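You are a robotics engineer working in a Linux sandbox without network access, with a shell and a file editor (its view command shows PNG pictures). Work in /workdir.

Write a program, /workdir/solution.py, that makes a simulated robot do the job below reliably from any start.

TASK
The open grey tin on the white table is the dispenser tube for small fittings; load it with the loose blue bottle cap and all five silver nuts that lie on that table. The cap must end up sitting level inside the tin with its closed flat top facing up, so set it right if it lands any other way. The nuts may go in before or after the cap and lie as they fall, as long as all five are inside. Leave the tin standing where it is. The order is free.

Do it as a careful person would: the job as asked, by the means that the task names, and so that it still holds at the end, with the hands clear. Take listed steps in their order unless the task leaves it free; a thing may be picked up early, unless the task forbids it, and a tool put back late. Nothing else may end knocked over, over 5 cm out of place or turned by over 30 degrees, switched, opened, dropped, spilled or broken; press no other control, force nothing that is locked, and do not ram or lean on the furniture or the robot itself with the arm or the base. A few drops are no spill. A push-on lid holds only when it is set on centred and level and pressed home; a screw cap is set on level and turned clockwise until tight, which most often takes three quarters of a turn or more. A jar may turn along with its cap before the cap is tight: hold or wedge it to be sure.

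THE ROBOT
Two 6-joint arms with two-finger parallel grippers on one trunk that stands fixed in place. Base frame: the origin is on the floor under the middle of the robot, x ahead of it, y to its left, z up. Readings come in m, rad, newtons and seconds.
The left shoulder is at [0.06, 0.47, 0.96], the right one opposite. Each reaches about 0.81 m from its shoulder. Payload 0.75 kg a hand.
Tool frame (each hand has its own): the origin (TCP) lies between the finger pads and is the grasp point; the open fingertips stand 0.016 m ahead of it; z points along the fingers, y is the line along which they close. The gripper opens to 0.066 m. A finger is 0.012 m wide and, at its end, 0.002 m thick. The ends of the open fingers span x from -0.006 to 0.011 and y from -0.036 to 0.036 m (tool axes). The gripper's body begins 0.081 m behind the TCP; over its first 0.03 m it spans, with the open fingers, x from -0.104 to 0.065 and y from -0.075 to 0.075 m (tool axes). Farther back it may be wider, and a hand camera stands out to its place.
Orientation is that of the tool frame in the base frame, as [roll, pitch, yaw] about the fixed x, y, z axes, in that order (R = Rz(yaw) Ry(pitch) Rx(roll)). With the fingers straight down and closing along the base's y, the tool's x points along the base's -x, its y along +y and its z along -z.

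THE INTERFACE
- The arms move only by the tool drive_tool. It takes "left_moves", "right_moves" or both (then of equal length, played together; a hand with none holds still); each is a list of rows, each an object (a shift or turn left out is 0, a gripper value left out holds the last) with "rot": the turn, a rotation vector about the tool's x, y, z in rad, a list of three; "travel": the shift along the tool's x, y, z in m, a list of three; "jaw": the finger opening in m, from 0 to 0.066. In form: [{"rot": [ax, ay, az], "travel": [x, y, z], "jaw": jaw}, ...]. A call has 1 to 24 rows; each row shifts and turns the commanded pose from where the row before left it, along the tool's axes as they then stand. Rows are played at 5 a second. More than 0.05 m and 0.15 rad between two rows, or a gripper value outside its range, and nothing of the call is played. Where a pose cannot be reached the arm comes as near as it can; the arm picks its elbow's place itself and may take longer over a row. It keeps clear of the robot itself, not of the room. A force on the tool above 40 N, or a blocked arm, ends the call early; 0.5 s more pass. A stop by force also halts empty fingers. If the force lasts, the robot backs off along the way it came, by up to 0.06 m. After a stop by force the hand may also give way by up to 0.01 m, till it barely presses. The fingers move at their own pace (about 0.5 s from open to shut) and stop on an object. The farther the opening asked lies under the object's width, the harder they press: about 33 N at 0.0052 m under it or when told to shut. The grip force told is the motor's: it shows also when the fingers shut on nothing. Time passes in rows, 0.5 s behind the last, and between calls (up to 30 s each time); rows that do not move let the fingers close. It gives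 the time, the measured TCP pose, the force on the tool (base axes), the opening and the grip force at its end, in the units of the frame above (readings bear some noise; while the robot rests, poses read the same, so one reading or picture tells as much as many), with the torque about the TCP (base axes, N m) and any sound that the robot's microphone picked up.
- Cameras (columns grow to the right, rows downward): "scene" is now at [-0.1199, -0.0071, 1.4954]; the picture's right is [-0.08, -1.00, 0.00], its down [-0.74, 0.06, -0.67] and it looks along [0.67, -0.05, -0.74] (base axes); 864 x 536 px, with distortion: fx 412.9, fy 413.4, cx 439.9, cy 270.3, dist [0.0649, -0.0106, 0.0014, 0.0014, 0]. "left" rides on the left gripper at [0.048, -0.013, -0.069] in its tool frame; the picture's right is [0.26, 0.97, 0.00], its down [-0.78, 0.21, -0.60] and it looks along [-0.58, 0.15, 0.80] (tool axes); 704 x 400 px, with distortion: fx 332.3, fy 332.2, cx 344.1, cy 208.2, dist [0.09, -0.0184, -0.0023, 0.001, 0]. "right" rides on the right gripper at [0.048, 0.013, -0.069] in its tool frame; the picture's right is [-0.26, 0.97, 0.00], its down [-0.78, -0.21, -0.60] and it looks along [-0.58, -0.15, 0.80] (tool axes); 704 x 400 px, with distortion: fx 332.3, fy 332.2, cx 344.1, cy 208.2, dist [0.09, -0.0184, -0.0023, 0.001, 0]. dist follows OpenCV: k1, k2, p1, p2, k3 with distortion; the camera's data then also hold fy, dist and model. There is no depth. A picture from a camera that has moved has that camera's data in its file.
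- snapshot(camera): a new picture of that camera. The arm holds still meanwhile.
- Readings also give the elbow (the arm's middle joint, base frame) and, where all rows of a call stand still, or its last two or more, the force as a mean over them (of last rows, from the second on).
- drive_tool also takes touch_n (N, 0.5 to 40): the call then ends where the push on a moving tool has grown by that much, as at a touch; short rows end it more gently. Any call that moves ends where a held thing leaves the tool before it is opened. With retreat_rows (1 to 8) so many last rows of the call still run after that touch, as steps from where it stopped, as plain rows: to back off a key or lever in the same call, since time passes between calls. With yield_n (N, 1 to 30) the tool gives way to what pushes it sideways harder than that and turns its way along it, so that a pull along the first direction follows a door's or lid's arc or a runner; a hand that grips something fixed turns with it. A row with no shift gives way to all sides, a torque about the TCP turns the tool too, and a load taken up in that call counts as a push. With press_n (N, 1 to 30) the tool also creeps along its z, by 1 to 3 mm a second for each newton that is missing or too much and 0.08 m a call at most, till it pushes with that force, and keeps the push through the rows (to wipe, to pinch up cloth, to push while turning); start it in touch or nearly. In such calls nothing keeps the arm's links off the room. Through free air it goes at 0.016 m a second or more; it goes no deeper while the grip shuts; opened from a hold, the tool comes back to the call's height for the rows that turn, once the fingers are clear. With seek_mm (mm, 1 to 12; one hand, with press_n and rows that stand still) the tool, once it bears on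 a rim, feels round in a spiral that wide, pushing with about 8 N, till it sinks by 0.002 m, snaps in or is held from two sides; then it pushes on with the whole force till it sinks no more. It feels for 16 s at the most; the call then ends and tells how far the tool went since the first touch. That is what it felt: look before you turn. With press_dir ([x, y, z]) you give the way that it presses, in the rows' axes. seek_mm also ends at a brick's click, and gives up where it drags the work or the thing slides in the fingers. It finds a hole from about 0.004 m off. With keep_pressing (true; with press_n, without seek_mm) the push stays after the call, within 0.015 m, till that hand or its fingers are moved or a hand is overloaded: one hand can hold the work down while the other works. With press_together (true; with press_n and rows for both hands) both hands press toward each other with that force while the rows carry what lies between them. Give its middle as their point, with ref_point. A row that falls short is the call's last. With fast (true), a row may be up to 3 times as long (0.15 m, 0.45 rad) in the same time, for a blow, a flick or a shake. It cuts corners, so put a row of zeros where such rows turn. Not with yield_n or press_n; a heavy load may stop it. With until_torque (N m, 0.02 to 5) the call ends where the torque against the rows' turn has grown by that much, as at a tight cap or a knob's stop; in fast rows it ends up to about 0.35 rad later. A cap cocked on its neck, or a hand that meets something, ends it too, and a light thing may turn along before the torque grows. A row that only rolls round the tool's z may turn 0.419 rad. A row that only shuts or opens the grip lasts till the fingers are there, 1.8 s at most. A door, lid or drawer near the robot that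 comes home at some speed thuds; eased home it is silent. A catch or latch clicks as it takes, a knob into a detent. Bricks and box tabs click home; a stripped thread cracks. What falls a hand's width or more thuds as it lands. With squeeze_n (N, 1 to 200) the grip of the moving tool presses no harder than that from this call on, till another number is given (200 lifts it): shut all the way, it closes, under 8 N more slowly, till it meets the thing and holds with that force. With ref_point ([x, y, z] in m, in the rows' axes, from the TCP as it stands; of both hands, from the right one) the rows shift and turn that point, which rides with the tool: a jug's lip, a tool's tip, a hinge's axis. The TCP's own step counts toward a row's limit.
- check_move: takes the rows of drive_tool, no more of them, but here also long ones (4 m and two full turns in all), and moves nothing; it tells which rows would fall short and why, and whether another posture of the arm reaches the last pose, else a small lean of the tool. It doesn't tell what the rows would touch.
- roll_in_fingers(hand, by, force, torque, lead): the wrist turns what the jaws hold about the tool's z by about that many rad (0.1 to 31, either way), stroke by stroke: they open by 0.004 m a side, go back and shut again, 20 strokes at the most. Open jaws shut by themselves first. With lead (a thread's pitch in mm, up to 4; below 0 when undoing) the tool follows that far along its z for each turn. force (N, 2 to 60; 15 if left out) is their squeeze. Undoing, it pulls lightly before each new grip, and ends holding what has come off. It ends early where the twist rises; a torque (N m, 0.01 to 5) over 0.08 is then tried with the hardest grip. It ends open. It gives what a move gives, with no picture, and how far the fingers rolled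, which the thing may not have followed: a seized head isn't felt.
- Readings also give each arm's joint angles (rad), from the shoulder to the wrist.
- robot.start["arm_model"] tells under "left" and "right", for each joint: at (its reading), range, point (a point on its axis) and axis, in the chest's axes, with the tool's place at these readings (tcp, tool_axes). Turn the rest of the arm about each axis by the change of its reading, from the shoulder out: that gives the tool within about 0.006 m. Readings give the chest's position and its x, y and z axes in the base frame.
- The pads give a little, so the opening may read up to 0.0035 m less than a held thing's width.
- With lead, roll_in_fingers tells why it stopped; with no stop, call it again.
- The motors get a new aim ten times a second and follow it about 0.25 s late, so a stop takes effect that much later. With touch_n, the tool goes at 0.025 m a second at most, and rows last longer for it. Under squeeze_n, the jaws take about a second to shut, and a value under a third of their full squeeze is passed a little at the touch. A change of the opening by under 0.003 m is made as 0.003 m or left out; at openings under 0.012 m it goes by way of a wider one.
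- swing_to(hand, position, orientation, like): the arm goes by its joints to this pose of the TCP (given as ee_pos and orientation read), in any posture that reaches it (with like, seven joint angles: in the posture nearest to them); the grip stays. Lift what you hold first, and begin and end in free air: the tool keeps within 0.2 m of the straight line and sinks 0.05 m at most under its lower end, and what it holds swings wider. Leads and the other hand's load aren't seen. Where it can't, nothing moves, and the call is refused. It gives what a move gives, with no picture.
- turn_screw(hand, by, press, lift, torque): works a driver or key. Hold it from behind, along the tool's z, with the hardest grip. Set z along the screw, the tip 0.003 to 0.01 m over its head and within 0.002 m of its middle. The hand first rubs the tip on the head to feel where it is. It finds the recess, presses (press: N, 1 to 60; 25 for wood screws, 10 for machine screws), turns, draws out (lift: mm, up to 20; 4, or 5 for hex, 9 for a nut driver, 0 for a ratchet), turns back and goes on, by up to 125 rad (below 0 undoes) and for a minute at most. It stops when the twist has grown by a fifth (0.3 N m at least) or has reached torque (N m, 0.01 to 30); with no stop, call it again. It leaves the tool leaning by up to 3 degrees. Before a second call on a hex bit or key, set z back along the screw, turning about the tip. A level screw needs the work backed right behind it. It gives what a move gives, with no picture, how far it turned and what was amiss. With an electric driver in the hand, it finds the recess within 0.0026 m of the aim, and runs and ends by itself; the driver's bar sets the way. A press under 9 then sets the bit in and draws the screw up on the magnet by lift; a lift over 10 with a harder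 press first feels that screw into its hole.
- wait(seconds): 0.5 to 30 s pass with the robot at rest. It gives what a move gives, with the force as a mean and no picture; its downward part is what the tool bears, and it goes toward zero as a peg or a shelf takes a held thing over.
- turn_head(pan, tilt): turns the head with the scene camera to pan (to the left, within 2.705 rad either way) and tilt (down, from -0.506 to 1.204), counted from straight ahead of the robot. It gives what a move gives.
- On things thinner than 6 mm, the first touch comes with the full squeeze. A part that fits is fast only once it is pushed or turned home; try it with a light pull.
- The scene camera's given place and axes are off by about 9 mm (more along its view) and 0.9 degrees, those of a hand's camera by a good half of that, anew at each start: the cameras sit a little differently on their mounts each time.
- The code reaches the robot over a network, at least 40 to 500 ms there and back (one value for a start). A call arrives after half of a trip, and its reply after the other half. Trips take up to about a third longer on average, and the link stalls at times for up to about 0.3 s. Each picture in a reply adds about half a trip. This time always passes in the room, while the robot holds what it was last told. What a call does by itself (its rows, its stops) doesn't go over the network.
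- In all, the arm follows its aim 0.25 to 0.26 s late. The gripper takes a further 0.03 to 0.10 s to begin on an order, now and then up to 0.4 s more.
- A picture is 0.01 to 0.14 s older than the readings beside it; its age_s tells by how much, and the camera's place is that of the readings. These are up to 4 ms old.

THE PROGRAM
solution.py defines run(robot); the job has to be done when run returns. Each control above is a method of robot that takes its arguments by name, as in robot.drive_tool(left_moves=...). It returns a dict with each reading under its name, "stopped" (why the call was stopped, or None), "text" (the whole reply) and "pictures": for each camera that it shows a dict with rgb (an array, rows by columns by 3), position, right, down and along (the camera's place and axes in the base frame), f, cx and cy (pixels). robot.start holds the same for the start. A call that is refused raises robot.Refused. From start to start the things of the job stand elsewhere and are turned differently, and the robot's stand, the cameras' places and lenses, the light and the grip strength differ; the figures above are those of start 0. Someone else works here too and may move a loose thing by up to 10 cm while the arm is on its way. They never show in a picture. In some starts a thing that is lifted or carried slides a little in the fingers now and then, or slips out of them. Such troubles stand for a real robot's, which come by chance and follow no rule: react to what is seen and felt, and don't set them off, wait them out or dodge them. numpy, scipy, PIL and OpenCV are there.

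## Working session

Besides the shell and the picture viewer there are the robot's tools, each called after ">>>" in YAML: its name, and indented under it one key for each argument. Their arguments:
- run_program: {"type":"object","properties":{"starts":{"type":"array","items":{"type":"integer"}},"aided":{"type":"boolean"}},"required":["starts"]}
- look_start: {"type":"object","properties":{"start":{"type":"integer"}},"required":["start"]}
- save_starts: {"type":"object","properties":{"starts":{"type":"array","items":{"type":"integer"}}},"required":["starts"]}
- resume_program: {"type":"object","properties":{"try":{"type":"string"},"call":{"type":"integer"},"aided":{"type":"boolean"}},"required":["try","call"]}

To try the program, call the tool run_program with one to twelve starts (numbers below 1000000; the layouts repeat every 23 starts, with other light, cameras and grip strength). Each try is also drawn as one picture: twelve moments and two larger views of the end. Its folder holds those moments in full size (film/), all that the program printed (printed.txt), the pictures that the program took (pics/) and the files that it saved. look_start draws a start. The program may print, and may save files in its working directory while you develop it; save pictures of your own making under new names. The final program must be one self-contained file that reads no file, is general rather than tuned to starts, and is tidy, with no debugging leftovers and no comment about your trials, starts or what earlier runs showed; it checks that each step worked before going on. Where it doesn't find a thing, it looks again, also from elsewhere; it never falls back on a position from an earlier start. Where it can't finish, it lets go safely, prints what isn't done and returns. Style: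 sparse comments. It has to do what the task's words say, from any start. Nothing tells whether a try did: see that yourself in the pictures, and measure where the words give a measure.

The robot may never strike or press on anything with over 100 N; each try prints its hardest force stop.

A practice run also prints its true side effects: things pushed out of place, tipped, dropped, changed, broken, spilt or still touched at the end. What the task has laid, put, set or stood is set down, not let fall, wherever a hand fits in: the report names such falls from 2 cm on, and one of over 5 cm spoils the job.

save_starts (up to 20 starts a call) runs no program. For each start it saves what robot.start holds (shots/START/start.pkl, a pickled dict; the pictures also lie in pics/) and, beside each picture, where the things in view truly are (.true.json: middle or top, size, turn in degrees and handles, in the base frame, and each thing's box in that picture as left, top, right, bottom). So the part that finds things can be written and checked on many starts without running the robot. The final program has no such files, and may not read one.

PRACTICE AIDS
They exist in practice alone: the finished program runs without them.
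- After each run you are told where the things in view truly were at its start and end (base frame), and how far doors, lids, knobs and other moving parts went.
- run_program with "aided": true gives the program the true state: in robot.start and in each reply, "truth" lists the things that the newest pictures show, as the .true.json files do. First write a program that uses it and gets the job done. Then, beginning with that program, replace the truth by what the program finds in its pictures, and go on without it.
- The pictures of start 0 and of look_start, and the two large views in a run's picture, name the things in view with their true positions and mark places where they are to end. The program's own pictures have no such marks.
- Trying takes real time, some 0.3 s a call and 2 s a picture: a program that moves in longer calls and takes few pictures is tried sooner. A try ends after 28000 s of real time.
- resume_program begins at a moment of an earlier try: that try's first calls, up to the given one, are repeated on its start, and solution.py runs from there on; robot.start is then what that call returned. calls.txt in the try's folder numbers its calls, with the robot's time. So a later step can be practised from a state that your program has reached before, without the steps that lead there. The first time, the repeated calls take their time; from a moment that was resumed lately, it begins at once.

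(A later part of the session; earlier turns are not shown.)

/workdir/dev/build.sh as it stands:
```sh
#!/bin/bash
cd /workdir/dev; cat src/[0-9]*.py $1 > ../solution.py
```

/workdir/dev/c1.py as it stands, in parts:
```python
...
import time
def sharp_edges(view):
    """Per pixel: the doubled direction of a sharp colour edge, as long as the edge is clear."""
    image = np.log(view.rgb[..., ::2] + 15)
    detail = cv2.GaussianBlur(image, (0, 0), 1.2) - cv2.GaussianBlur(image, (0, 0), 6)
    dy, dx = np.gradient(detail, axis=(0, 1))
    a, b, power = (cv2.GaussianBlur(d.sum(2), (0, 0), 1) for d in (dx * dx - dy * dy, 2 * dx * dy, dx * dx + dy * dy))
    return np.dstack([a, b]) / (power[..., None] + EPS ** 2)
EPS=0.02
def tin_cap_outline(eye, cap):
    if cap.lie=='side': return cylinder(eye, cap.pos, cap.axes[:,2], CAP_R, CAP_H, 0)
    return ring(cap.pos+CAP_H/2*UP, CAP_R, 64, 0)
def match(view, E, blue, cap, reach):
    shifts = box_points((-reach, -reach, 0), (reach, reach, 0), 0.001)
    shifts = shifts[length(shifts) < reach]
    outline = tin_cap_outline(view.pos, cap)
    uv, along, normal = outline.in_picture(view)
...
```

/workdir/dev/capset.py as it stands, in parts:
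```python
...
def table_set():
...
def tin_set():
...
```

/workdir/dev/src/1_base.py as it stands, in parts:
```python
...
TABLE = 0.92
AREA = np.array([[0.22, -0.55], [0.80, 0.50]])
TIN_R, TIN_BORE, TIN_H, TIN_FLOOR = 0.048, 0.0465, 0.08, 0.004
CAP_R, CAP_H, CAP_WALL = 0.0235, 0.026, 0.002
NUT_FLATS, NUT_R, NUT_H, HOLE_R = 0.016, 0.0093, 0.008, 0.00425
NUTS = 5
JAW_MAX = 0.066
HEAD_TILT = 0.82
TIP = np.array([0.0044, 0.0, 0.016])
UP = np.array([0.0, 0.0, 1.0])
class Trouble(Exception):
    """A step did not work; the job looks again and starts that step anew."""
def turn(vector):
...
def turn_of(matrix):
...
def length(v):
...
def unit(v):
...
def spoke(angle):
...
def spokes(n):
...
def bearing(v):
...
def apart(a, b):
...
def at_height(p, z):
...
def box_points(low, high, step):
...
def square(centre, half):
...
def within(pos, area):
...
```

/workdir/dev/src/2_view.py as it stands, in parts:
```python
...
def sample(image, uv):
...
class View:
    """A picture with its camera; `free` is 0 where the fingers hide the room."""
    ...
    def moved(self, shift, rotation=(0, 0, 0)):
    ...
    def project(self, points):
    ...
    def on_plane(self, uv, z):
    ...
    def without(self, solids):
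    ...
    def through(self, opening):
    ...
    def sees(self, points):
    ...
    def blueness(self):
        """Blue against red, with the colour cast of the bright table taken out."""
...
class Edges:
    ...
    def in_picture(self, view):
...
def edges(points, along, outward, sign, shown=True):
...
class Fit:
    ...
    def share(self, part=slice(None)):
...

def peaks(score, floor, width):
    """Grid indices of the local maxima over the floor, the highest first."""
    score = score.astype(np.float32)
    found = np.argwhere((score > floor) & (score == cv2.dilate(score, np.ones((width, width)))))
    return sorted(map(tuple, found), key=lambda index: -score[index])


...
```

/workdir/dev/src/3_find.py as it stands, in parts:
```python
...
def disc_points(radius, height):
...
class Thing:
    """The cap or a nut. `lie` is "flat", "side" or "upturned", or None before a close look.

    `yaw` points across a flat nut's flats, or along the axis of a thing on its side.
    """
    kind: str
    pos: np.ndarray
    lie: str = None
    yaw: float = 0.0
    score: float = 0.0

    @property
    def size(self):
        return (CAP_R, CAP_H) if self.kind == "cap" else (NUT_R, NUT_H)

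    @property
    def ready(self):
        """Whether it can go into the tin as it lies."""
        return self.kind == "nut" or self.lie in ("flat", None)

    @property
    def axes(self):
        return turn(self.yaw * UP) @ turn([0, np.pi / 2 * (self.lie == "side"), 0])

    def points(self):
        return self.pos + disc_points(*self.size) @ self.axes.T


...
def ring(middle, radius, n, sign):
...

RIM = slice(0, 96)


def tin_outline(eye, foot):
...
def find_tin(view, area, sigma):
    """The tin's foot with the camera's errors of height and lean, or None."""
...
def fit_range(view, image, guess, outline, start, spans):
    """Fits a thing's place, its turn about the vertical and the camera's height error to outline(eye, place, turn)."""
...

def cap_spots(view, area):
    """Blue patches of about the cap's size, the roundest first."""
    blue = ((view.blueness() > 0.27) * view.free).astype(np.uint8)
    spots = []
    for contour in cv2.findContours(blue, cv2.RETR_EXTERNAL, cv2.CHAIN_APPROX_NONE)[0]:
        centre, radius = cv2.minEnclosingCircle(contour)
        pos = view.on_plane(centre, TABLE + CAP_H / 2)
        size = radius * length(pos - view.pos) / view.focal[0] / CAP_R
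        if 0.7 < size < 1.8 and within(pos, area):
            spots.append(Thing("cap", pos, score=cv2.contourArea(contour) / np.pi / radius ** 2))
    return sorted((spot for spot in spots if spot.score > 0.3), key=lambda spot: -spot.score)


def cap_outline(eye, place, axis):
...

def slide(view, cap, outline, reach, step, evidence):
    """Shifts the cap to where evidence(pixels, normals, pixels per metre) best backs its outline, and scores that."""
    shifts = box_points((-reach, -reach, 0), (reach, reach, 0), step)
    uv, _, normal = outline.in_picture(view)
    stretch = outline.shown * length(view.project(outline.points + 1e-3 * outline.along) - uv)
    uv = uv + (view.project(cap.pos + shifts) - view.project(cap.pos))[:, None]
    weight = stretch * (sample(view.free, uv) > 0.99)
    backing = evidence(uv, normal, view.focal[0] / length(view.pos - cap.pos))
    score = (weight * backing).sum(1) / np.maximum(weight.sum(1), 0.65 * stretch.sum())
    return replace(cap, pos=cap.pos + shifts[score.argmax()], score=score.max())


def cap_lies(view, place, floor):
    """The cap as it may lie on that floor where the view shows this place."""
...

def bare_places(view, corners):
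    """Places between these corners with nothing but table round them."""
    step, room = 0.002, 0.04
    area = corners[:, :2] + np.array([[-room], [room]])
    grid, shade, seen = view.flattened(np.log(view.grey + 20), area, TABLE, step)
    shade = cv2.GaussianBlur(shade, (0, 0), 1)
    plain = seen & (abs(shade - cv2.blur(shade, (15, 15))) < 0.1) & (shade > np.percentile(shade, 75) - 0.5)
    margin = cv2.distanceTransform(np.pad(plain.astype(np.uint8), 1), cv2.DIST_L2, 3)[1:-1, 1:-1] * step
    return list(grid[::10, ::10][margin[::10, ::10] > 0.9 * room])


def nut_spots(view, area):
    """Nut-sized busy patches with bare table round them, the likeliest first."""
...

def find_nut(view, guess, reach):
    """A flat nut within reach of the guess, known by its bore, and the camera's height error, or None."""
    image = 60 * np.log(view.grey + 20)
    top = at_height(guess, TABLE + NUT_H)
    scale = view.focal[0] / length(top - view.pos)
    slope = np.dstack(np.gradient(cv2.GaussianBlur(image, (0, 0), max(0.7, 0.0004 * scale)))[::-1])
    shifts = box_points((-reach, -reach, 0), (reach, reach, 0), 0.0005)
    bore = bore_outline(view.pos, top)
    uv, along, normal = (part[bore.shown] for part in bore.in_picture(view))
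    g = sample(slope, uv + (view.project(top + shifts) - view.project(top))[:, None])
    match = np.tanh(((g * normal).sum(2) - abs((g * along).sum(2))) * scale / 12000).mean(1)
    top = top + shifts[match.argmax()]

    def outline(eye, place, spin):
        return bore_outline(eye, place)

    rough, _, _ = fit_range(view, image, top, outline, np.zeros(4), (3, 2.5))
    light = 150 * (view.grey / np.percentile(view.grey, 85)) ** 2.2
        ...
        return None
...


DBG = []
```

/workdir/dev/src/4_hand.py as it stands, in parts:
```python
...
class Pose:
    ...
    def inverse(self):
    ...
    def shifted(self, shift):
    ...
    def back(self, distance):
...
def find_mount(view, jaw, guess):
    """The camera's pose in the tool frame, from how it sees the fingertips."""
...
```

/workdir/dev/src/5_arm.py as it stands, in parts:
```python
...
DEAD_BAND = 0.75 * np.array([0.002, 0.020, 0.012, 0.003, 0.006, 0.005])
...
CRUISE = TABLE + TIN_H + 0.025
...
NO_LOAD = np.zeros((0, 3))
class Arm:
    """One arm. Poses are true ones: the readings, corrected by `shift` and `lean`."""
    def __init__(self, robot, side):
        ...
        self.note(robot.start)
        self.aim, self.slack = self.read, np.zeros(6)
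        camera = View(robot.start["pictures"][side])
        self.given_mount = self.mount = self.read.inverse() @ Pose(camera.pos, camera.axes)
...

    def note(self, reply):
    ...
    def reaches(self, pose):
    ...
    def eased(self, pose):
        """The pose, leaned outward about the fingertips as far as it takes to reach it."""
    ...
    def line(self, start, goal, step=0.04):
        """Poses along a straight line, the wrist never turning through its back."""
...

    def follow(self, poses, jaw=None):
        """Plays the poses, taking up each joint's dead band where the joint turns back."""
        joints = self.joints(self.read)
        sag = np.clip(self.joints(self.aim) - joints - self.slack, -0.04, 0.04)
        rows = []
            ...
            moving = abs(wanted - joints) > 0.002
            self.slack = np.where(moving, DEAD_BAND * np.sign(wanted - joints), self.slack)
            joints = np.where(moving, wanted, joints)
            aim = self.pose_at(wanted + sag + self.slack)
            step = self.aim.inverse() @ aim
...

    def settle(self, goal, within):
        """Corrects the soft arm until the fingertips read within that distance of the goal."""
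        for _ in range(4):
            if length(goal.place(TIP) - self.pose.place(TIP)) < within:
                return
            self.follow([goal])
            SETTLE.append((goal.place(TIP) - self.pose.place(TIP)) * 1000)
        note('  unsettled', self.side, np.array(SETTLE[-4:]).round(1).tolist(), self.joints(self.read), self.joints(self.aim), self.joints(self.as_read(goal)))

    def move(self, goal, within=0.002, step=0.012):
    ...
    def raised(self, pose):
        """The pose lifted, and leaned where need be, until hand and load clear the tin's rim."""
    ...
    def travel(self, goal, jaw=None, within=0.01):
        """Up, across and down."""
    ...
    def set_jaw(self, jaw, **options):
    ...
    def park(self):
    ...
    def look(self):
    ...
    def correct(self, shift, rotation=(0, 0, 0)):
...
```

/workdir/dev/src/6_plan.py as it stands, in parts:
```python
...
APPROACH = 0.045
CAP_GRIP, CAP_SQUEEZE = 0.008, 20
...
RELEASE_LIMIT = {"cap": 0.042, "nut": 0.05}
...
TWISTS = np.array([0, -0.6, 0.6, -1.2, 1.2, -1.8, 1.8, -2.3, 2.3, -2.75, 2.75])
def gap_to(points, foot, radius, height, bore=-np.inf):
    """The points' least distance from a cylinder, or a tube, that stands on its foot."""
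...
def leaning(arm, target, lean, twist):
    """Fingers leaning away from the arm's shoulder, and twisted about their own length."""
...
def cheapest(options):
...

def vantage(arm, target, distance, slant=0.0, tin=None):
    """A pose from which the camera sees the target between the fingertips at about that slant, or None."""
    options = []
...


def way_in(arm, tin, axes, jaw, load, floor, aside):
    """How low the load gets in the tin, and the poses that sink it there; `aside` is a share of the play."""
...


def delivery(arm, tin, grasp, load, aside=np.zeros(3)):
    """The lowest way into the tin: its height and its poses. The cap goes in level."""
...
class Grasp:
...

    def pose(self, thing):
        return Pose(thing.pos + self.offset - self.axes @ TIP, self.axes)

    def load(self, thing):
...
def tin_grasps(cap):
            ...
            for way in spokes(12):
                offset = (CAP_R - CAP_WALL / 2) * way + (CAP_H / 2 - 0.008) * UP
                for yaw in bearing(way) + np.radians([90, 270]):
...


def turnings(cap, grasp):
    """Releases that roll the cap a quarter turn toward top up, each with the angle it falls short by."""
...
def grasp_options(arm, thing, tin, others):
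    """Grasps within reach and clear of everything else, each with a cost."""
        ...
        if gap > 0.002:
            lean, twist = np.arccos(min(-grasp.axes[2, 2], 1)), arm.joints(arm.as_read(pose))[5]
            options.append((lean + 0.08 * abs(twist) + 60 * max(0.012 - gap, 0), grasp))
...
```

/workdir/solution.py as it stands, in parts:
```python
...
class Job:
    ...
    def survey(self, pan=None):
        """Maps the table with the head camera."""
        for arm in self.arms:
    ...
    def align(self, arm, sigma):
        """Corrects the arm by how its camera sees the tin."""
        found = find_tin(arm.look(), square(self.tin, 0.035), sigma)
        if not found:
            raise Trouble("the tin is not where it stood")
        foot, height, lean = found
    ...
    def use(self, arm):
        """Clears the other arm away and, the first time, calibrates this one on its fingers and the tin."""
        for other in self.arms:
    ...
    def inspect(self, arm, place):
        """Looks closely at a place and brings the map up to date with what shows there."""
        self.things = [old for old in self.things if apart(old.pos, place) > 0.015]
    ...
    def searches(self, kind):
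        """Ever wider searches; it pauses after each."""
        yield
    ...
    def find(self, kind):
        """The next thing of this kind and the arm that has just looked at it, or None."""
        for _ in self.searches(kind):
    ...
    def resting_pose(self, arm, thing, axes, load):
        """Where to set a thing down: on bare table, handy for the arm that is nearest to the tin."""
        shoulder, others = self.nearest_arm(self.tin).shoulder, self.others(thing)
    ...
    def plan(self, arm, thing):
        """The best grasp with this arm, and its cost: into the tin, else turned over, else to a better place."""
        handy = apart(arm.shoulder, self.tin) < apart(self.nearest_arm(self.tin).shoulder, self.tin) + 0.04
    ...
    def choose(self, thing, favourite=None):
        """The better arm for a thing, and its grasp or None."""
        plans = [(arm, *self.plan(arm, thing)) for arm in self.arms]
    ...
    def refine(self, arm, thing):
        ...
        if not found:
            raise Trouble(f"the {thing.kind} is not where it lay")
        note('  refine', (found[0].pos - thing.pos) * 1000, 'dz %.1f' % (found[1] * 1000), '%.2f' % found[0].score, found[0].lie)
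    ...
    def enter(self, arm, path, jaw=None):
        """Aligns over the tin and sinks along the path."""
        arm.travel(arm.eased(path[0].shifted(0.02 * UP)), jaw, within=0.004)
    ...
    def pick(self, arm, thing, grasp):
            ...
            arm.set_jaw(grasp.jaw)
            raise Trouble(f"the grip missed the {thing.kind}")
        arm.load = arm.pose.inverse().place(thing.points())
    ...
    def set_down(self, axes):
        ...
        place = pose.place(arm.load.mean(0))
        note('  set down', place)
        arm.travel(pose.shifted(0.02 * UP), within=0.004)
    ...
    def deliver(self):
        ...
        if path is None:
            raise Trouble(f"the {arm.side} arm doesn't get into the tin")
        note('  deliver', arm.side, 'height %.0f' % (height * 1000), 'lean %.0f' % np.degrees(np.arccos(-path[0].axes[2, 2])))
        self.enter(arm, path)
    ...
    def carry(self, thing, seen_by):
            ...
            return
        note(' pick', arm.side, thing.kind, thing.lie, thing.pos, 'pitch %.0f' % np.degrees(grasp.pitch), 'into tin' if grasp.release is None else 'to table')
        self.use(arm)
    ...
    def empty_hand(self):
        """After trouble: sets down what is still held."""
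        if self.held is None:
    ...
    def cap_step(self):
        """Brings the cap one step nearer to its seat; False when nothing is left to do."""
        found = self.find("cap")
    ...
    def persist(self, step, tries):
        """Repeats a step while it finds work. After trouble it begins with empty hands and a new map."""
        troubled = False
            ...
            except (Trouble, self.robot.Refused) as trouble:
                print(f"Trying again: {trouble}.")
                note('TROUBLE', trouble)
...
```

```bash
cd /workdir/dev; cp -r src src_v2; python - <<'EOF'
def edit(p, *pairs):
    s=open(p).read()
    for a,b in pairs:
        assert s.count(a)==1,(p,a,s.count(a))
        s=s.replace(a,b)
    open(p,'w').write(s)
p='src/3_find.py'; s=open(p).read()
a=s.index('def slide('); b=s.index('def bare_places(')
s=s[:a]+'''def cap_lies(view, cap, floor):
    """The ways the cap may lie on that floor where the view shows it."""
    lies = [("flat", 0.0)] + [("side", yaw) for yaw in YAWS] if cap.lie is None else [(cap.lie, cap.yaw)]
    uv = view.project(cap.pos)
    return [Thing("cap", view.on_plane(uv, floor + (CAP_R if lie == "side" else CAP_H / 2)), lie, yaw) for lie, yaw in lies]


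def tell_ends(view, cap):
    """Finds which way the cap's top faces: the open end shows a rim that is brighter than the hollow."""
    toward = np.sign(cap.axes[:, 2] @ (view.pos - cap.pos))
    radii = CAP_R * np.array([0.725, 0.775, 0.825, 0.875, 0.925, 0.95])[:, None, None]
    face = cap.pos + (radii * spokes(48) + toward * CAP_H / 2 * UP) @ cap.axes.T
    shade = np.log(sample(cv2.GaussianBlur(view.rgb[..., 2], (0, 0), 0.7), view.project(face)) + 10)
    ridge = (shade[4:].mean(0) - shade[:4].min(0))[view.sees(face[-1])]
    hollow = np.median(ridge) > 0.085
    DBG.append(np.median(ridge))
    if cap.lie == "flat":
        return replace(cap, lie="upturned" if hollow else "flat")
    return replace(cap, yaw=cap.yaw + np.pi * (hollow == (toward > 0)))


def find_cap(view, guess):
    """The cap on the table near the guess, and the camera's height error, or None."""
    blue = view.blueness()

    def blue_border(uv, inward):
        return np.tanh((sample(blue, uv + 0.0015 * inward) - sample(blue, uv - 0.0015 * inward)) / 0.15)

    def outline(eye, place, spin):
        return cap_outline(eye, place, turn(spin * UP) @ cap.axes[:, 2])

    options = []
    for height in np.linspace(-0.014, 0.014, 5):
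        seen = view.moved(height * UP)
        for cap in cap_lies(seen, replace(guess, pos=guess.pos + height * UP), TABLE):
            options.append((slide(seen, cap, outline(seen.pos, cap.pos, 0), 0.015, 0.0015, blue_border), height))
    cap, height = max(options, key=lambda option: option[0].score - 3 * abs(option[1]))
    span = np.clip(0.003 * view.focal[0] / length(view.pos - cap.pos), 2, 10)
    fit, seen, cap.pos = fit_range(view.moved(height * UP), 150 * blue, cap.pos, outline,
                                   np.zeros(4), np.round(np.geomspace(span, 2, 4)))
    cap.yaw += fit.x[3]
    DBG[:] = cap, fit.share(), fit.hits.sum(), height + fit.x[2], seen
    note('    cap', cap.lie, '%.2f %.2f' % (cap.score, fit.share()), fit.hits.sum())
    if cap.score < 0.45 or fit.share() < 0.5 or fit.hits.sum() < 20:
        return None
    return cap if guess.lie else tell_ends(seen, cap), height + fit.x[2]


def find_cap_in_tin(view, tin):
    """The cap on the tin's floor, or None. The wall mirrors its blue, but without sharp edges."""
    view = view.through(tin + TIN_H * UP + TIN_BORE * spokes(48))
    blue, sharp = view.blueness(), sharp_edges(view)

    def blue_edge(uv, inward):
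        return sharp(uv, inward) * np.clip(sample(blue, uv + 0.003 * inward) / 0.12, 0, 1)

    def outline(cap):
        if cap.lie == "flat":
            return ring(cap.pos + CAP_H / 2 * UP, CAP_R, 64, 0)
        return cap_outline(view.pos, cap.pos, cap.axes[:, 2])

    lies = cap_lies(view, Thing("cap", tin + CAP_R * UP), TABLE + TIN_FLOOR)
    cap = best(slide(view, cap, outline(cap), 0.03, 0.001, blue_edge) for cap in lies)
    DBG[:] = cap,
    found = tell_ends(view, cap) if cap.score > 0.5 else None
    note('    in tin', cap.lie, '%.2f' % cap.score, DBG[1:])
    return found


'''+s[b:]
a=s.index('def cap_spots(')
s=s[:a]+'''def slide(view, thing, outline, reach, step, evidence):
    """Shifts a thing to where evidence(pixels, inward pixels per metre) best backs its outline, and scores that."""
    shifts = box_points((-reach, -reach, 0), (reach, reach, 0), step)
    uv, _, normal = outline.in_picture(view)
    stretch = outline.shown * length(view.project(outline.points + 1e-3 * outline.along) - uv)
    uv = uv + (view.project(thing.pos + shifts) - view.project(thing.pos))[:, None]
    weight = stretch * (sample(view.free, uv) > 0.99)
    backing = evidence(uv, -normal * view.focal[0] / length(view.pos - thing.pos))
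    score = (weight * backing).sum(1) / np.maximum(weight.sum(1), 0.65 * stretch.sum())
    return replace(thing, pos=thing.pos + shifts[score.argmax()], score=score.max())


def best(things):
    return max(things, key=lambda thing: thing.score)


'''+s[a:]
s=s.replace('''def find_nut(view, guess, reach):
    """A flat nut''','''def find_flat_nut(view, guess, reach):
    """A flat nut''')
s=s.replace('''DBG = []
''','''def standing_outline(eye, nut):
    """The edges that show of a nut that stands on one of its flats."""
    axis = nut.axes[:, 2] * np.sign(nut.axes[:, 2] @ (eye - nut.pos))
    facing, rim, flats = axis @ unit(eye - nut.pos), spokes(16) @ nut.axes.T, spokes(6) @ nut.axes.T
    open_to_eye, steps = flats @ (eye - nut.pos) > NUT_FLATS / 2, np.linspace(-0.3, 0.3, 4)[:, None]
    outline = edges(nut.pos + NUT_H / 2 * axis + HOLE_R * rim, np.cross(axis, rim), rim, 0, facing > 0.3)
    for flat, shown, next_shown in zip(flats, open_to_eye, np.roll(open_to_eye, -1)):
        middle, along = nut.pos + NUT_FLATS / 2 * flat, np.cross(nut.axes[:, 2], flat)
        outline += edges(middle + NUT_H / 2 * axis + steps * NUT_R * along, along, axis, 0, shown or facing > 0.12)
        outline += edges(middle - NUT_H / 2 * axis + steps * NUT_R * along, along, -axis, 0, shown)
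        outline += edges(middle + NUT_R / 2 * along + steps * NUT_H * axis, axis, along, 0, shown or next_shown)
    return outline


def find_nut(view, guess, reach):
    """A nut within reach of the guess, and the camera's height error, or None."""
    flat = find_flat_nut(view, guess.pos, reach)
    if flat or guess.lie == "flat":
        return flat
    place, sharp = at_height(guess.pos, TABLE + NUT_FLATS / 2), sharp_edges(view)
    nuts = [Thing("nut", place, "side", yaw) for yaw in (guess.yaw + np.radians([-10, 0, 10]) if guess.lie else YAWS)]
    nut = best(slide(view, nut, standing_outline(view.pos, nut), reach + 0.003, 0.0007, sharp) for nut in nuts)
    return (nut, 0.0) if nut.score > (0.25 if guess.lie else 0.45) else None


DBG = []
''')
s=s.replace('''RIM = slice(0, 96)
''','''RIM = slice(0, 96)
YAWS = np.radians(np.arange(0, 180, 10))
''')
s=s.replace('''    `yaw` points across a flat nut's flats, or along the axis of a thing on its side.''','''    `yaw` points across a flat nut's flats, or along the axis of a thing on its side: the cap's toward its top.''')
open(p,'w').write(s)

edit('src/2_view.py',('def peaks(','''def sharp_edges(view):
    """A function that tells, from -1 to 1, how clearly a sharp edge runs square to these normals at these pixels."""
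    image = np.log(view.rgb[..., ::2] + 15)
    dy, dx = np.gradient(cv2.GaussianBlur(image, (0, 0), 1.1) - cv2.GaussianBlur(image, (0, 0), 5.5), axis=(0, 1))
    xx, xy, yy = (cv2.GaussianBlur(d.sum(2), (0, 0), 0.9) for d in (dx * dx, dx * dy, dy * dy))
    doubled = np.dstack([xx - yy, 2 * xy]) / (xx + yy + 4e-4)[..., None]

    def evidence(uv, normals):
        angle = 2 * bearing(normals.T)
        return (sample(doubled, uv) * spoke(angle)[:, :2]).sum(-1)

    return evidence


def peaks('''))
edit('src/1_base.py',('CAP_R, CAP_H, CAP_WALL = 0.0235, 0.026, 0.002','CAP_R, CAP_H, CAP_WALL = 0.0235, 0.026, 0.004'))
edit('src/5_arm.py',
 ('self.aim, self.slack = self.read, np.zeros(6)\n        camera','self.aim, self.ways = self.read, np.zeros(6)\n        camera'),
 ('self.aim, self.slack = self.read, np.zeros(6)\n            raise','self.aim, self.ways = self.read, np.zeros(6)\n            raise'),
 ('def follow(self, poses, jaw=None):','def follow(self, poses, jaw=None, band=DEAD_BAND):'),
 ('- joints - self.slack, -0.04','- joints - band * self.ways, -0.04'),
 ('self.slack = np.where(moving, DEAD_BAND * np.sign(wanted - joints), self.slack)','self.ways = np.where(moving, np.sign(wanted - joints), self.ways)'),
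 ('wanted + sag + self.slack','wanted + sag + band * self.ways'),
 ('for _ in range(4):\n            if length(goal.place','for attempt in range(6):\n            if length(goal.place'),
 ('self.follow([goal])\n','self.follow([goal], band=DEAD_BAND * 0.8 ** attempt)\n'),
 ('SETTLE[-4:]','SETTLE[-6:]'))
p='src/6_plan.py'; s=open(p).read()
a=s.index('def vantage('); b=s.index('def way_in(')
s=s[:a]+'''def slant(ray):
    return np.arccos(min(-ray[2], 1))


def vantage(arm, target, distance, cost=slant):
    """A pose from which the camera sees the target between the fingertips, along a ray of low cost, or None."""
    options = []
    for twist in TWISTS:
        for lean in np.radians(np.arange(-25, 46, 5)):
            axes = leaning(arm, target, lean, twist)
            ray = axes @ unit(TIP - arm.mount.pos)
            pose = Pose(target - distance * ray - axes @ arm.mount.pos, axes)
            farther = max(CRUISE - arm.points(pose)[:, 2].min(), 0) / max(-ray[2], 0.1)
            pose = pose.shifted(-farther * ray)
            if arm.reaches(pose):
                options.append((cost(ray) + 0.2 * abs(twist) + 2 * farther, pose))
    return cheapest(options)[1]


'''+s[b:]
open(p,'w').write(s)
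edit(p,('''    def pose(self, thing):
        return Pose(thing.pos + self.offset''','''    def holds(self, width):
        return abs(width - self.width) < min(0.005, self.width / 2)

    def pose(self, thing):
        return Pose(thing.pos + self.offset'''),
 ("(CAP_R - CAP_WALL / 2) * way","(CAP_R - CAP_WALL / 4) * way"),
 ("lean, twist = np.arccos(min(-grasp.axes[2, 2], 1)), arm","lean, twist = slant(grasp.axes[:, 2]), arm"))
EOF
cat > src/7_job.py <<'EOF'
# ---------------------------------------------------------------- the job

CAP_STEPS, NUT_STEPS = 14, 24
MISSES = 4
DETOUR = 10
FINE = [0.005, 0.005, 0.004, 0.005, 0.005]
SURE_SPOT = 0.035


class Job:
    def __init__(self, robot):
        self.robot = robot
        self.arms = [Arm(robot, "left"), Arm(robot, "right")]
        self.tin = None
        self.things, self.bare = [], []
        self.misses, self.given_up = [], []
        self.held = None
        self.cap_seated = False
        self.loaded = self.lost_over_tin = 0

    # ------------------------------------------------------------ looking

    def tin_points(self):
        return self.tin + TIN_H / 2 * UP + disc_points(TIN_R, TIN_H)

    def in_tin(self, place):
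        return apart(place, self.tin) < TIN_BORE

    def others(self, thing):
        return [other for other in self.things if other is not thing]

    def nearest_arm(self, place):
        return min(self.arms, key=lambda arm: apart(arm.shoulder, place))

    def survey(self, pan=None):
        """Maps the table with the head camera."""
        self.stand_clear()
        if pan is not None:
            self.robot.turn_head(pan=pan, tilt=HEAD_TILT)
        view = View(self.robot.snapshot(camera="scene")["pictures"]["scene"])
        found = find_tin(view, AREA, [0.01, 0.01, 0.012, 0.003, 0.003])
        if not found:
            return
        foot, height, _ = found
        if self.tin is None or apart(foot, self.tin) > 0.025:
            self.tin = foot
        view = view.moved(at_height(self.tin - foot, height)).without([self.tin_points()])
        self.things = nut_spots(view, AREA)[:max(NUTS - self.loaded, 0) + 2]
        if not self.cap_seated:
            self.things += cap_spots(view, AREA)
        self.bare = bare_places(view, self.tin + np.array([[0, -0.22, 0], [0.16, 0.22, 0]]))
        note('survey', self.tin, [(n.kind, n.pos[:2], round(float(n.score), 3)) for n in self.things], len(self.bare))

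    def align(self, arm, sigma):
        """Corrects the arm by how its camera sees the tin."""
        found = find_tin(arm.look(), square(self.tin, 0.035), sigma)
        if not found:
            raise Trouble("the tin is not where it stood")
        foot, height, lean = found
        arm.correct(at_height(self.tin - foot, height), lean)
        note('  align', arm.side, (foot - self.tin) * 1000, 'dz %.1f' % (height * 1000), np.degrees(lean))

    def aim(self, arm, target, distance, cost):
        """Brings the hand camera to bear on the target; False if the arm gets no view of it."""
        pose = vantage(arm, target, distance, cost)
        if pose:
            arm.travel(pose, JAW_MAX)
        return bool(pose)

    def use(self, arm):
        """Clears the other arm away and, the first time, calibrates this one on its fingers and the tin."""
        for other in self.arms:
            if other is not arm:
                other.park()
        if not arm.calibrated:
            if not self.aim(arm, self.tin + TIN_H / 2 * UP, 0.24, lambda ray: abs(slant(ray) - 0.7)):
                raise Trouble(f"the {arm.side} hand gets no view of the tin")
            arm.mount = find_mount(arm.look(), arm.width, arm.given_mount)
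            self.align(arm, [0.02, 0.02, 0.015, 0.06, 0.06])
            arm.calibrated = True

    def look_into_tin(self, arm):
        if not self.aim(arm, self.tin + 0.05 * UP, 0.18, lambda ray: 3 * slant(ray)):
            return []
        self.align(arm, FINE)
        cap = find_cap_in_tin(arm.look(), self.tin)
        return [cap] if cap else []

    def look_at_table(self, arm, guess):
        """Looks past the tin from above, or at an end of a cap that lies on its side."""
        def cost(ray):
            hidden = gap_to(guess.pos - np.linspace(0, 0.2, 40)[:, None] * ray, self.tin, TIN_R, TIN_H) < 0.02
            return hidden + (4 * abs(0.5 - abs(ray @ guess.axes[:, 2])) if guess.rolls else slant(ray))

        if not self.aim(arm, guess.pos, 0.2, cost):
            return []
        view, area = arm.look().without([self.tin_points()]), square(guess.pos, 0.13)
        found = [find_nut(view, spot, 0.006) for spot in nut_spots(view, area) if within(spot.pos, AREA)]
        if not self.cap_seated:
            found += [find_cap(view, spot) for spot in cap_spots(view, area)]
        return [thing for thing, _ in filter(None, found)]

    def inspect(self, arm, guess):
        """Looks closely at a place and brings the map up to date with what shows there."""
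        self.things = [old for old in self.things if apart(old.pos, guess.pos) > 0.015]
        self.use(arm)
        seen = self.look_into_tin(arm) if self.in_tin(guess.pos) else self.look_at_table(arm, guess)
        self.things = seen + [old for old in self.things
                              if all(apart(old.pos, new.pos) > 0.02 or old.kind != new.kind for new in seen)]
        note('inspect', arm.side, guess.pos[:2], [(n.kind, n.lie, n.pos[:2], round(float(n.score), 2)) for n in seen])
        return seen

    def searches(self, kind):
        """Ever wider searches; it pauses after each."""
        yield
        self.survey()
        yield
        if kind == "nut" and self.loaded >= NUTS:
            return
        if kind == "cap" and self.tin is not None:
            self.things.append(Thing("cap", self.tin))
            yield
        for pan in (0.35, -0.35, 0.0):
            self.survey(pan)
            yield
        if self.tin is None:
            return
        for place in (*(self.tin + 0.09 * spokes(4)), *box_points((0.34, -0.36, TABLE), (0.58, 0.36, TABLE), 0.145)):
            if not self.in_tin(place):
                self.inspect(self.nearest_arm(place), Thing(kind, place))
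                yield

    def candidates(self, kind):
        """Where things of this kind may be. A nut on its side is a doubtful sight, and faint spots are more so."""
        things = [thing for thing in self.things
                  if thing.kind == kind and all(apart(thing.pos, place) > 0.02 for place in self.given_up)]
        if kind == "cap":
            return things
        sure = [nut for nut in things if nut.lie != "side" and nut.score >= SURE_SPOT]
        return sure if sure or self.loaded >= NUTS else things

    def find(self, kind):
        """The next thing of this kind and the arm that has just looked at it, or None."""
        for _ in self.searches(kind):
            for _ in range(3 * NUTS):
                if not self.candidates(kind):
                    break
                guess = best(self.candidates(kind))
                arm = self.nearest_arm(guess.pos) if self.in_tin(guess.pos) else self.choose(guess)[0]
                seen = self.inspect(arm, guess)
                for thing in sorted(self.candidates(kind), key=lambda thing: apart(thing.pos, guess.pos)):
                    ends_known = guess.rolls or not thing.rolls or self.in_tin(thing.pos)
                    if thing in seen and apart(thing.pos, guess.pos) < 0.03 and ends_known:
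                        return thing, arm
        return None

    # ------------------------------------------------------------ deciding

    def resting_pose(self, arm, thing, axes, load):
        """Where to set a thing down: on bare table, handy for the arm that is nearest to the tin."""
        shoulder, others = self.nearest_arm(self.tin).shoulder, self.others(thing)
        places = [place for place in self.bare if apart(place, self.tin) > 0.11
                  and all(apart(place, other.pos) > 0.06 for other in others)]
        places.sort(key=lambda place: abs(apart(place, shoulder) - 0.44) + max(0.16 - apart(place, self.tin), 0))
        return resting_pose(arm, axes, load, places, self.tin, others)

    def missed(self, thing):
        """How the hand stood in the attempts at this thing that went wrong."""
        return [axes for place, axes in self.misses if apart(place, thing.pos) < 0.02]

    def plan(self, arm, thing):
        """The best grasp with this arm, and its cost: into the tin, else turned over, else to a better place."""
        handy = apart(arm.shoulder, self.tin) < apart(self.nearest_arm(self.tin).shoulder, self.tin) + 0.04
        options, heights = [], {}
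        for cost, grasp in grasp_options(arm, thing, self.tin, self.others(thing)):
            cost += sum(length(turn_of(axes.T @ grasp.axes)) < 0.4 for axes in self.missed(thing))
            options.append((cost + DETOUR, replace(grasp, release=grasp.axes)))
            if thing.ready:
                key = round(grasp.pitch, 2) if thing.kind == "cap" else None
                if key not in heights:
                    heights[key] = delivery(arm, self.tin, grasp, grasp.load(thing))[0]
                if handy or heights[key] <= RELEASE_LIMIT[thing.kind]:
                    options.append((cost + 40 * heights[key], grasp))
            elif not self.in_tin(thing.pos):
                options += [(cost + 3 * short, replace(grasp, release=axes)) for short, axes in turnings(thing, grasp)]
        for cost, grasp in sorted(options, key=lambda option: option[0])[:40]:
            if cost < np.inf and (grasp.release is None or self.resting_pose(arm, thing, grasp.release, grasp.load(thing))):
                return cost, grasp
        return np.inf, None

    def choose(self, thing, favourite=None):
        """The better arm for a thing, and its grasp or None."""
        plans = [(arm, *self.plan(arm, thing)) for arm in self.arms]
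        arm, _, grasp = min(plans, key=lambda plan: (plan[1] - 2 * (plan[0] is favourite), apart(plan[0].shoulder, thing.pos)))
        return arm, grasp

    # ------------------------------------------------------------ handling

    def refine(self, arm, thing):
        view = arm.look().without([self.tin_points()])
        found = find_cap(view, thing) if thing.kind == "cap" else find_nut(view, thing, 0.012)
        if not found or found[0].lie != thing.lie:
            raise Trouble(f"the {thing.kind} is not where it lay")
        note('  refine', (found[0].pos - thing.pos) * 1000, 'dz %.1f' % (found[1] * 1000), '%.2f' % found[0].score, found[0].lie)
        thing.pos = found[0].pos
        arm.correct(found[1] * UP)

    def enter(self, arm, path, jaw=None):
        """Aligns over the tin and sinks along the path."""
        arm.travel(arm.eased(path[0].shifted(0.02 * UP)), jaw, within=0.004)
        self.align(arm, FINE)
        arm.move(path[0])
        for pose in path[1:]:
            arm.follow([pose])
        arm.settle(path[-1], 0.002)
        note('  at', (arm.pose.place(TIP) - path[-1].place(TIP)) * 1000, arm.width)

    def pick(self, arm, thing, grasp):
        if self.in_tin(thing.pos):
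            pose = grasp.pose(thing)
            depth = TABLE + TIN_H - pose.place(TIP)[2]
            self.enter(arm, [pose.shifted(rise * UP) for rise in np.linspace(depth, 0, 5)], grasp.jaw)
        else:
            arm.travel(grasp.pose(thing).back(APPROACH), grasp.jaw, within=0.004)
            for gap in (0.018, 0.0):
                self.refine(arm, thing)
                arm.move(grasp.pose(thing).back(gap))
            note('  at', (arm.pose.place(TIP) - grasp.pose(thing).place(TIP)) * 1000)
        arm.set_jaw(0.0, squeeze_n=CAP_SQUEEZE if thing.kind == "cap" else 200)
        note('  grip', arm.width)
        if not grasp.holds(arm.width):
            arm.set_jaw(grasp.jaw)
            raise Trouble(f"the grip missed the {thing.kind}")
        arm.load = arm.pose.inverse().place(thing.points())
        self.held = arm, thing, grasp
        self.things.remove(thing)

    def release(self, jaw):
        arm, thing, grasp = self.held
        if not grasp.holds(arm.width):
            raise Trouble(f"the {thing.kind} has slipped in the fingers")
        arm.set_jaw(jaw)
        arm.load, self.held = NO_LOAD, None

    def set_down(self, axes):
        """Sets what is held on bare table or, for want of room, back where it was."""
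        arm, thing, grasp = self.held
        pose = self.resting_pose(arm, thing, axes, arm.load) or grasp.pose(thing)
        place = pose.place(arm.load.mean(0))
        note('  set down', place)
        arm.travel(pose.shifted(0.02 * UP), within=0.003)
        arm.follow(arm.line(arm.pose, pose, 0.008))
        arm.set_jaw(grasp.jaw)
        arm.load, self.held = NO_LOAD, None
        self.things.append(Thing(thing.kind, at_height(place, TABLE + thing.size[1] / 2), score=1.0))

    def deliver(self):
        arm, thing, grasp = self.held
        # Each nut gets its own spot, so that they don't stack up under the fingers.
        aside = 0.7 * spoke(np.array(2.5 * self.loaded)) * (thing.kind == "nut")
        height, path = delivery(arm, self.tin, grasp, arm.load, aside)
        if path is None:
            raise Trouble(f"the {arm.side} arm doesn't get into the tin")
        note('  deliver', arm.side, 'height %.0f' % (height * 1000), 'lean %.0f' % np.degrees(np.arccos(-path[0].axes[2, 2])))
        self.enter(arm, path)
        self.release(grasp.loose)
        if thing.kind == "cap":
            self.things.append(Thing("cap", self.tin, score=1.0))
        else:
            self.loaded += 1
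        arm.follow(path[-2::-1] + [arm.raised(path[0])])

    def carry(self, thing, seen_by):
        arm, grasp = self.choose(thing, seen_by)
        if grasp is None or len(self.missed(thing)) >= MISSES:
            print(f"Giving up on the {thing.kind} at {thing.pos[:2].round(3)}.")
            self.given_up.append(thing.pos)
            return
        note(' pick', arm.side, thing.kind, thing.lie, thing.pos, 'pitch %.0f' % np.degrees(grasp.pitch), 'into tin' if grasp.release is None else 'to table')
        self.use(arm)
        try:
            self.pick(arm, thing, grasp)
        except Trouble:
            self.misses.append((thing.pos, grasp.axes))
            raise
        if grasp.release is None:
            self.deliver()
        else:
            self.set_down(grasp.release)

    def empty_hand(self):
        """After trouble: sets down what is still held."""
        if self.held is None:
            return
        arm, thing, grasp = self.held
        arm.set_jaw(0.0)
        if arm.width > CAP_WALL / 2:
            self.set_down(grasp.axes)
        else:
            self.lost_over_tin += thing.kind == "nut" and apart(arm.pose.pos, self.tin) < TIN_R + 0.03
            arm.load, self.held = NO_LOAD, None

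    # ------------------------------------------------------------ the whole

    def cap_step(self):
        """Brings the cap one step nearer to its seat; False when nothing is left to do."""
        found = self.find("cap")
        if found and self.in_tin(found[0].pos) and found[0].lie == "flat":
            self.cap_seated = True
            self.things.remove(found[0])
        elif found:
            self.carry(*found)
        return bool(found) and not self.cap_seated

    def nut_step(self):
        found = self.find("nut")
        if found:
            self.carry(*found)
        return bool(found)

    def stand_clear(self):
        for arm in self.arms:
            arm.park()

    def persist(self, step, tries):
        """Repeats a step while it finds work. After trouble it begins with empty hands and a new map."""
        troubled = False
        for _ in range(tries):
            try:
                self.empty_hand()
                if troubled:
                    self.things, troubled = [], False
                if not step():
                    return
            except (Trouble, self.robot.Refused) as trouble:
                print(f"Trying again: {trouble}.")
                note('TROUBLE', trouble)
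                troubled = True

    def report(self):
        missing = NUTS - self.loaded
        if self.held:
            print(f"Not done: the {self.held[1].kind} could not be set down and is still held.")
        if not self.cap_seated:
            print("Not done: the cap was not seen sitting top up in the tin.")
        if missing > self.lost_over_tin:
            print(f"Not done: {missing - self.lost_over_tin} of the nuts did not go into the tin.")
        if missing > 0 and self.lost_over_tin:
            print(f"Unsure: {min(missing, self.lost_over_tin)} of the nuts slipped over the tin and did not turn up outside it.")
        if self.cap_seated and missing <= 0:
            print("The cap sits top up in the tin, and all the nuts are in.")

    def work(self):
        self.persist(self.cap_step, CAP_STEPS)
        self.persist(self.nut_step, NUT_STEPS)
        self.persist(self.stand_clear, 4)
        self.report()


def run(robot):
    Job(robot).work()
EOF
python - <<'EOF'
p='/workdir/dev/src/3_find.py'; s=open(p).read()
s=s.replace('''    @property
    def axes(self):
        return turn(self.yaw''','''    @property
    def rolls(self):
        return self.kind == "cap" and self.lie == "side"

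    @property
    def axes(self):
        return turn(self.yaw''')
open(p,'w').write(s)
EOF
cat > c2.py <<'EOF'
from capset import *
import lib; lib.note=lambda *a: None
def ok(l,c): return c and c.lie=={'up':'upturned'}.get(l,l)
for n,l,e in tin_set():
    c=find_cap_in_tin(e['view'],e['tin'])
    print(l,'%.2f/%.2f'%(DBG[0].score,DBG[1]), '' if ok(l,c) else 'WRONG '+n,end='; ')
print()
for n,l,e,p in table_set():
    g=Thing(**e['thing']) if l.startswith('r:') else Thing('cap',p)
    f=find_cap(e['view'],g); c,share,hits,h,seen=DBG[:5]
    bad= not f or (not l.startswith('r:') and not ok(l,f[0]))
    if l=='side' and f and f[0].axes[:,2]@e['top']<0: print(n,'top wrong, facing %.2f'%abs(c.axes[:,2]@unit(seen.pos-c.pos)))
    if bad or c.score<0.85 or share<0.7: print(n,l,c.lie,'%.2f %.2f %d h %.1f'%(c.score,share,hits,h*1000),(c.pos-p)*1000,'WRONG' if bad else '')
EOF
python c2.py
```

```text
flat 0.76/-0.04 ; flat 0.75/-0.09 ; flat 0.87/-0.06 ; flat 0.69/-0.06 ; flat 0.74/-0.06 ; flat 0.71/-0.04 ; flat 0.71/-0.02 ; up 0.90/0.28 ; up 0.92/0.18 ; up 0.86/0.19 ; up 0.92/0.17 ; up 0.89/0.29 ; up 0.78/0.32 ; side 0.79/0.17 ; side 0.80/0.27 ; side 0.73/-0.01 ; side 0.76/0.05 ; side 0.81/0.11 ; side 0.67/-0.09 WRONG 011_start10#59; up 0.85/0.38 ; up 0.87/0.26 ; up 0.87/0.41 ; up 0.89/0.22 ; up 0.87/0.13 ; up 0.85/0.30 ; side 0.79/-0.01 ; side 0.85/0.13 ; side 0.77/-0.02 ; side 0.84/0.33 ; side 0.78/0.36 ; side 0.78/0.23 ; 
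011_start10#17 r:side side 0.75 0.82 79 h -0.7 [-1.4 -0.3  0. ] 
011_start10#18 r:side side 0.69 0.62 60 h -0.4 [-0.4 -0.   0. ] 
011_start10#46 top wrong, facing 0.05
011_start9#13 top wrong, facing 0.07
```

```bash
cd /workdir/dev; ./build.sh drv_log.py; python -c "import ast;ast.parse(open('/workdir/solution.py').read())"
```

```text
(no output)
```

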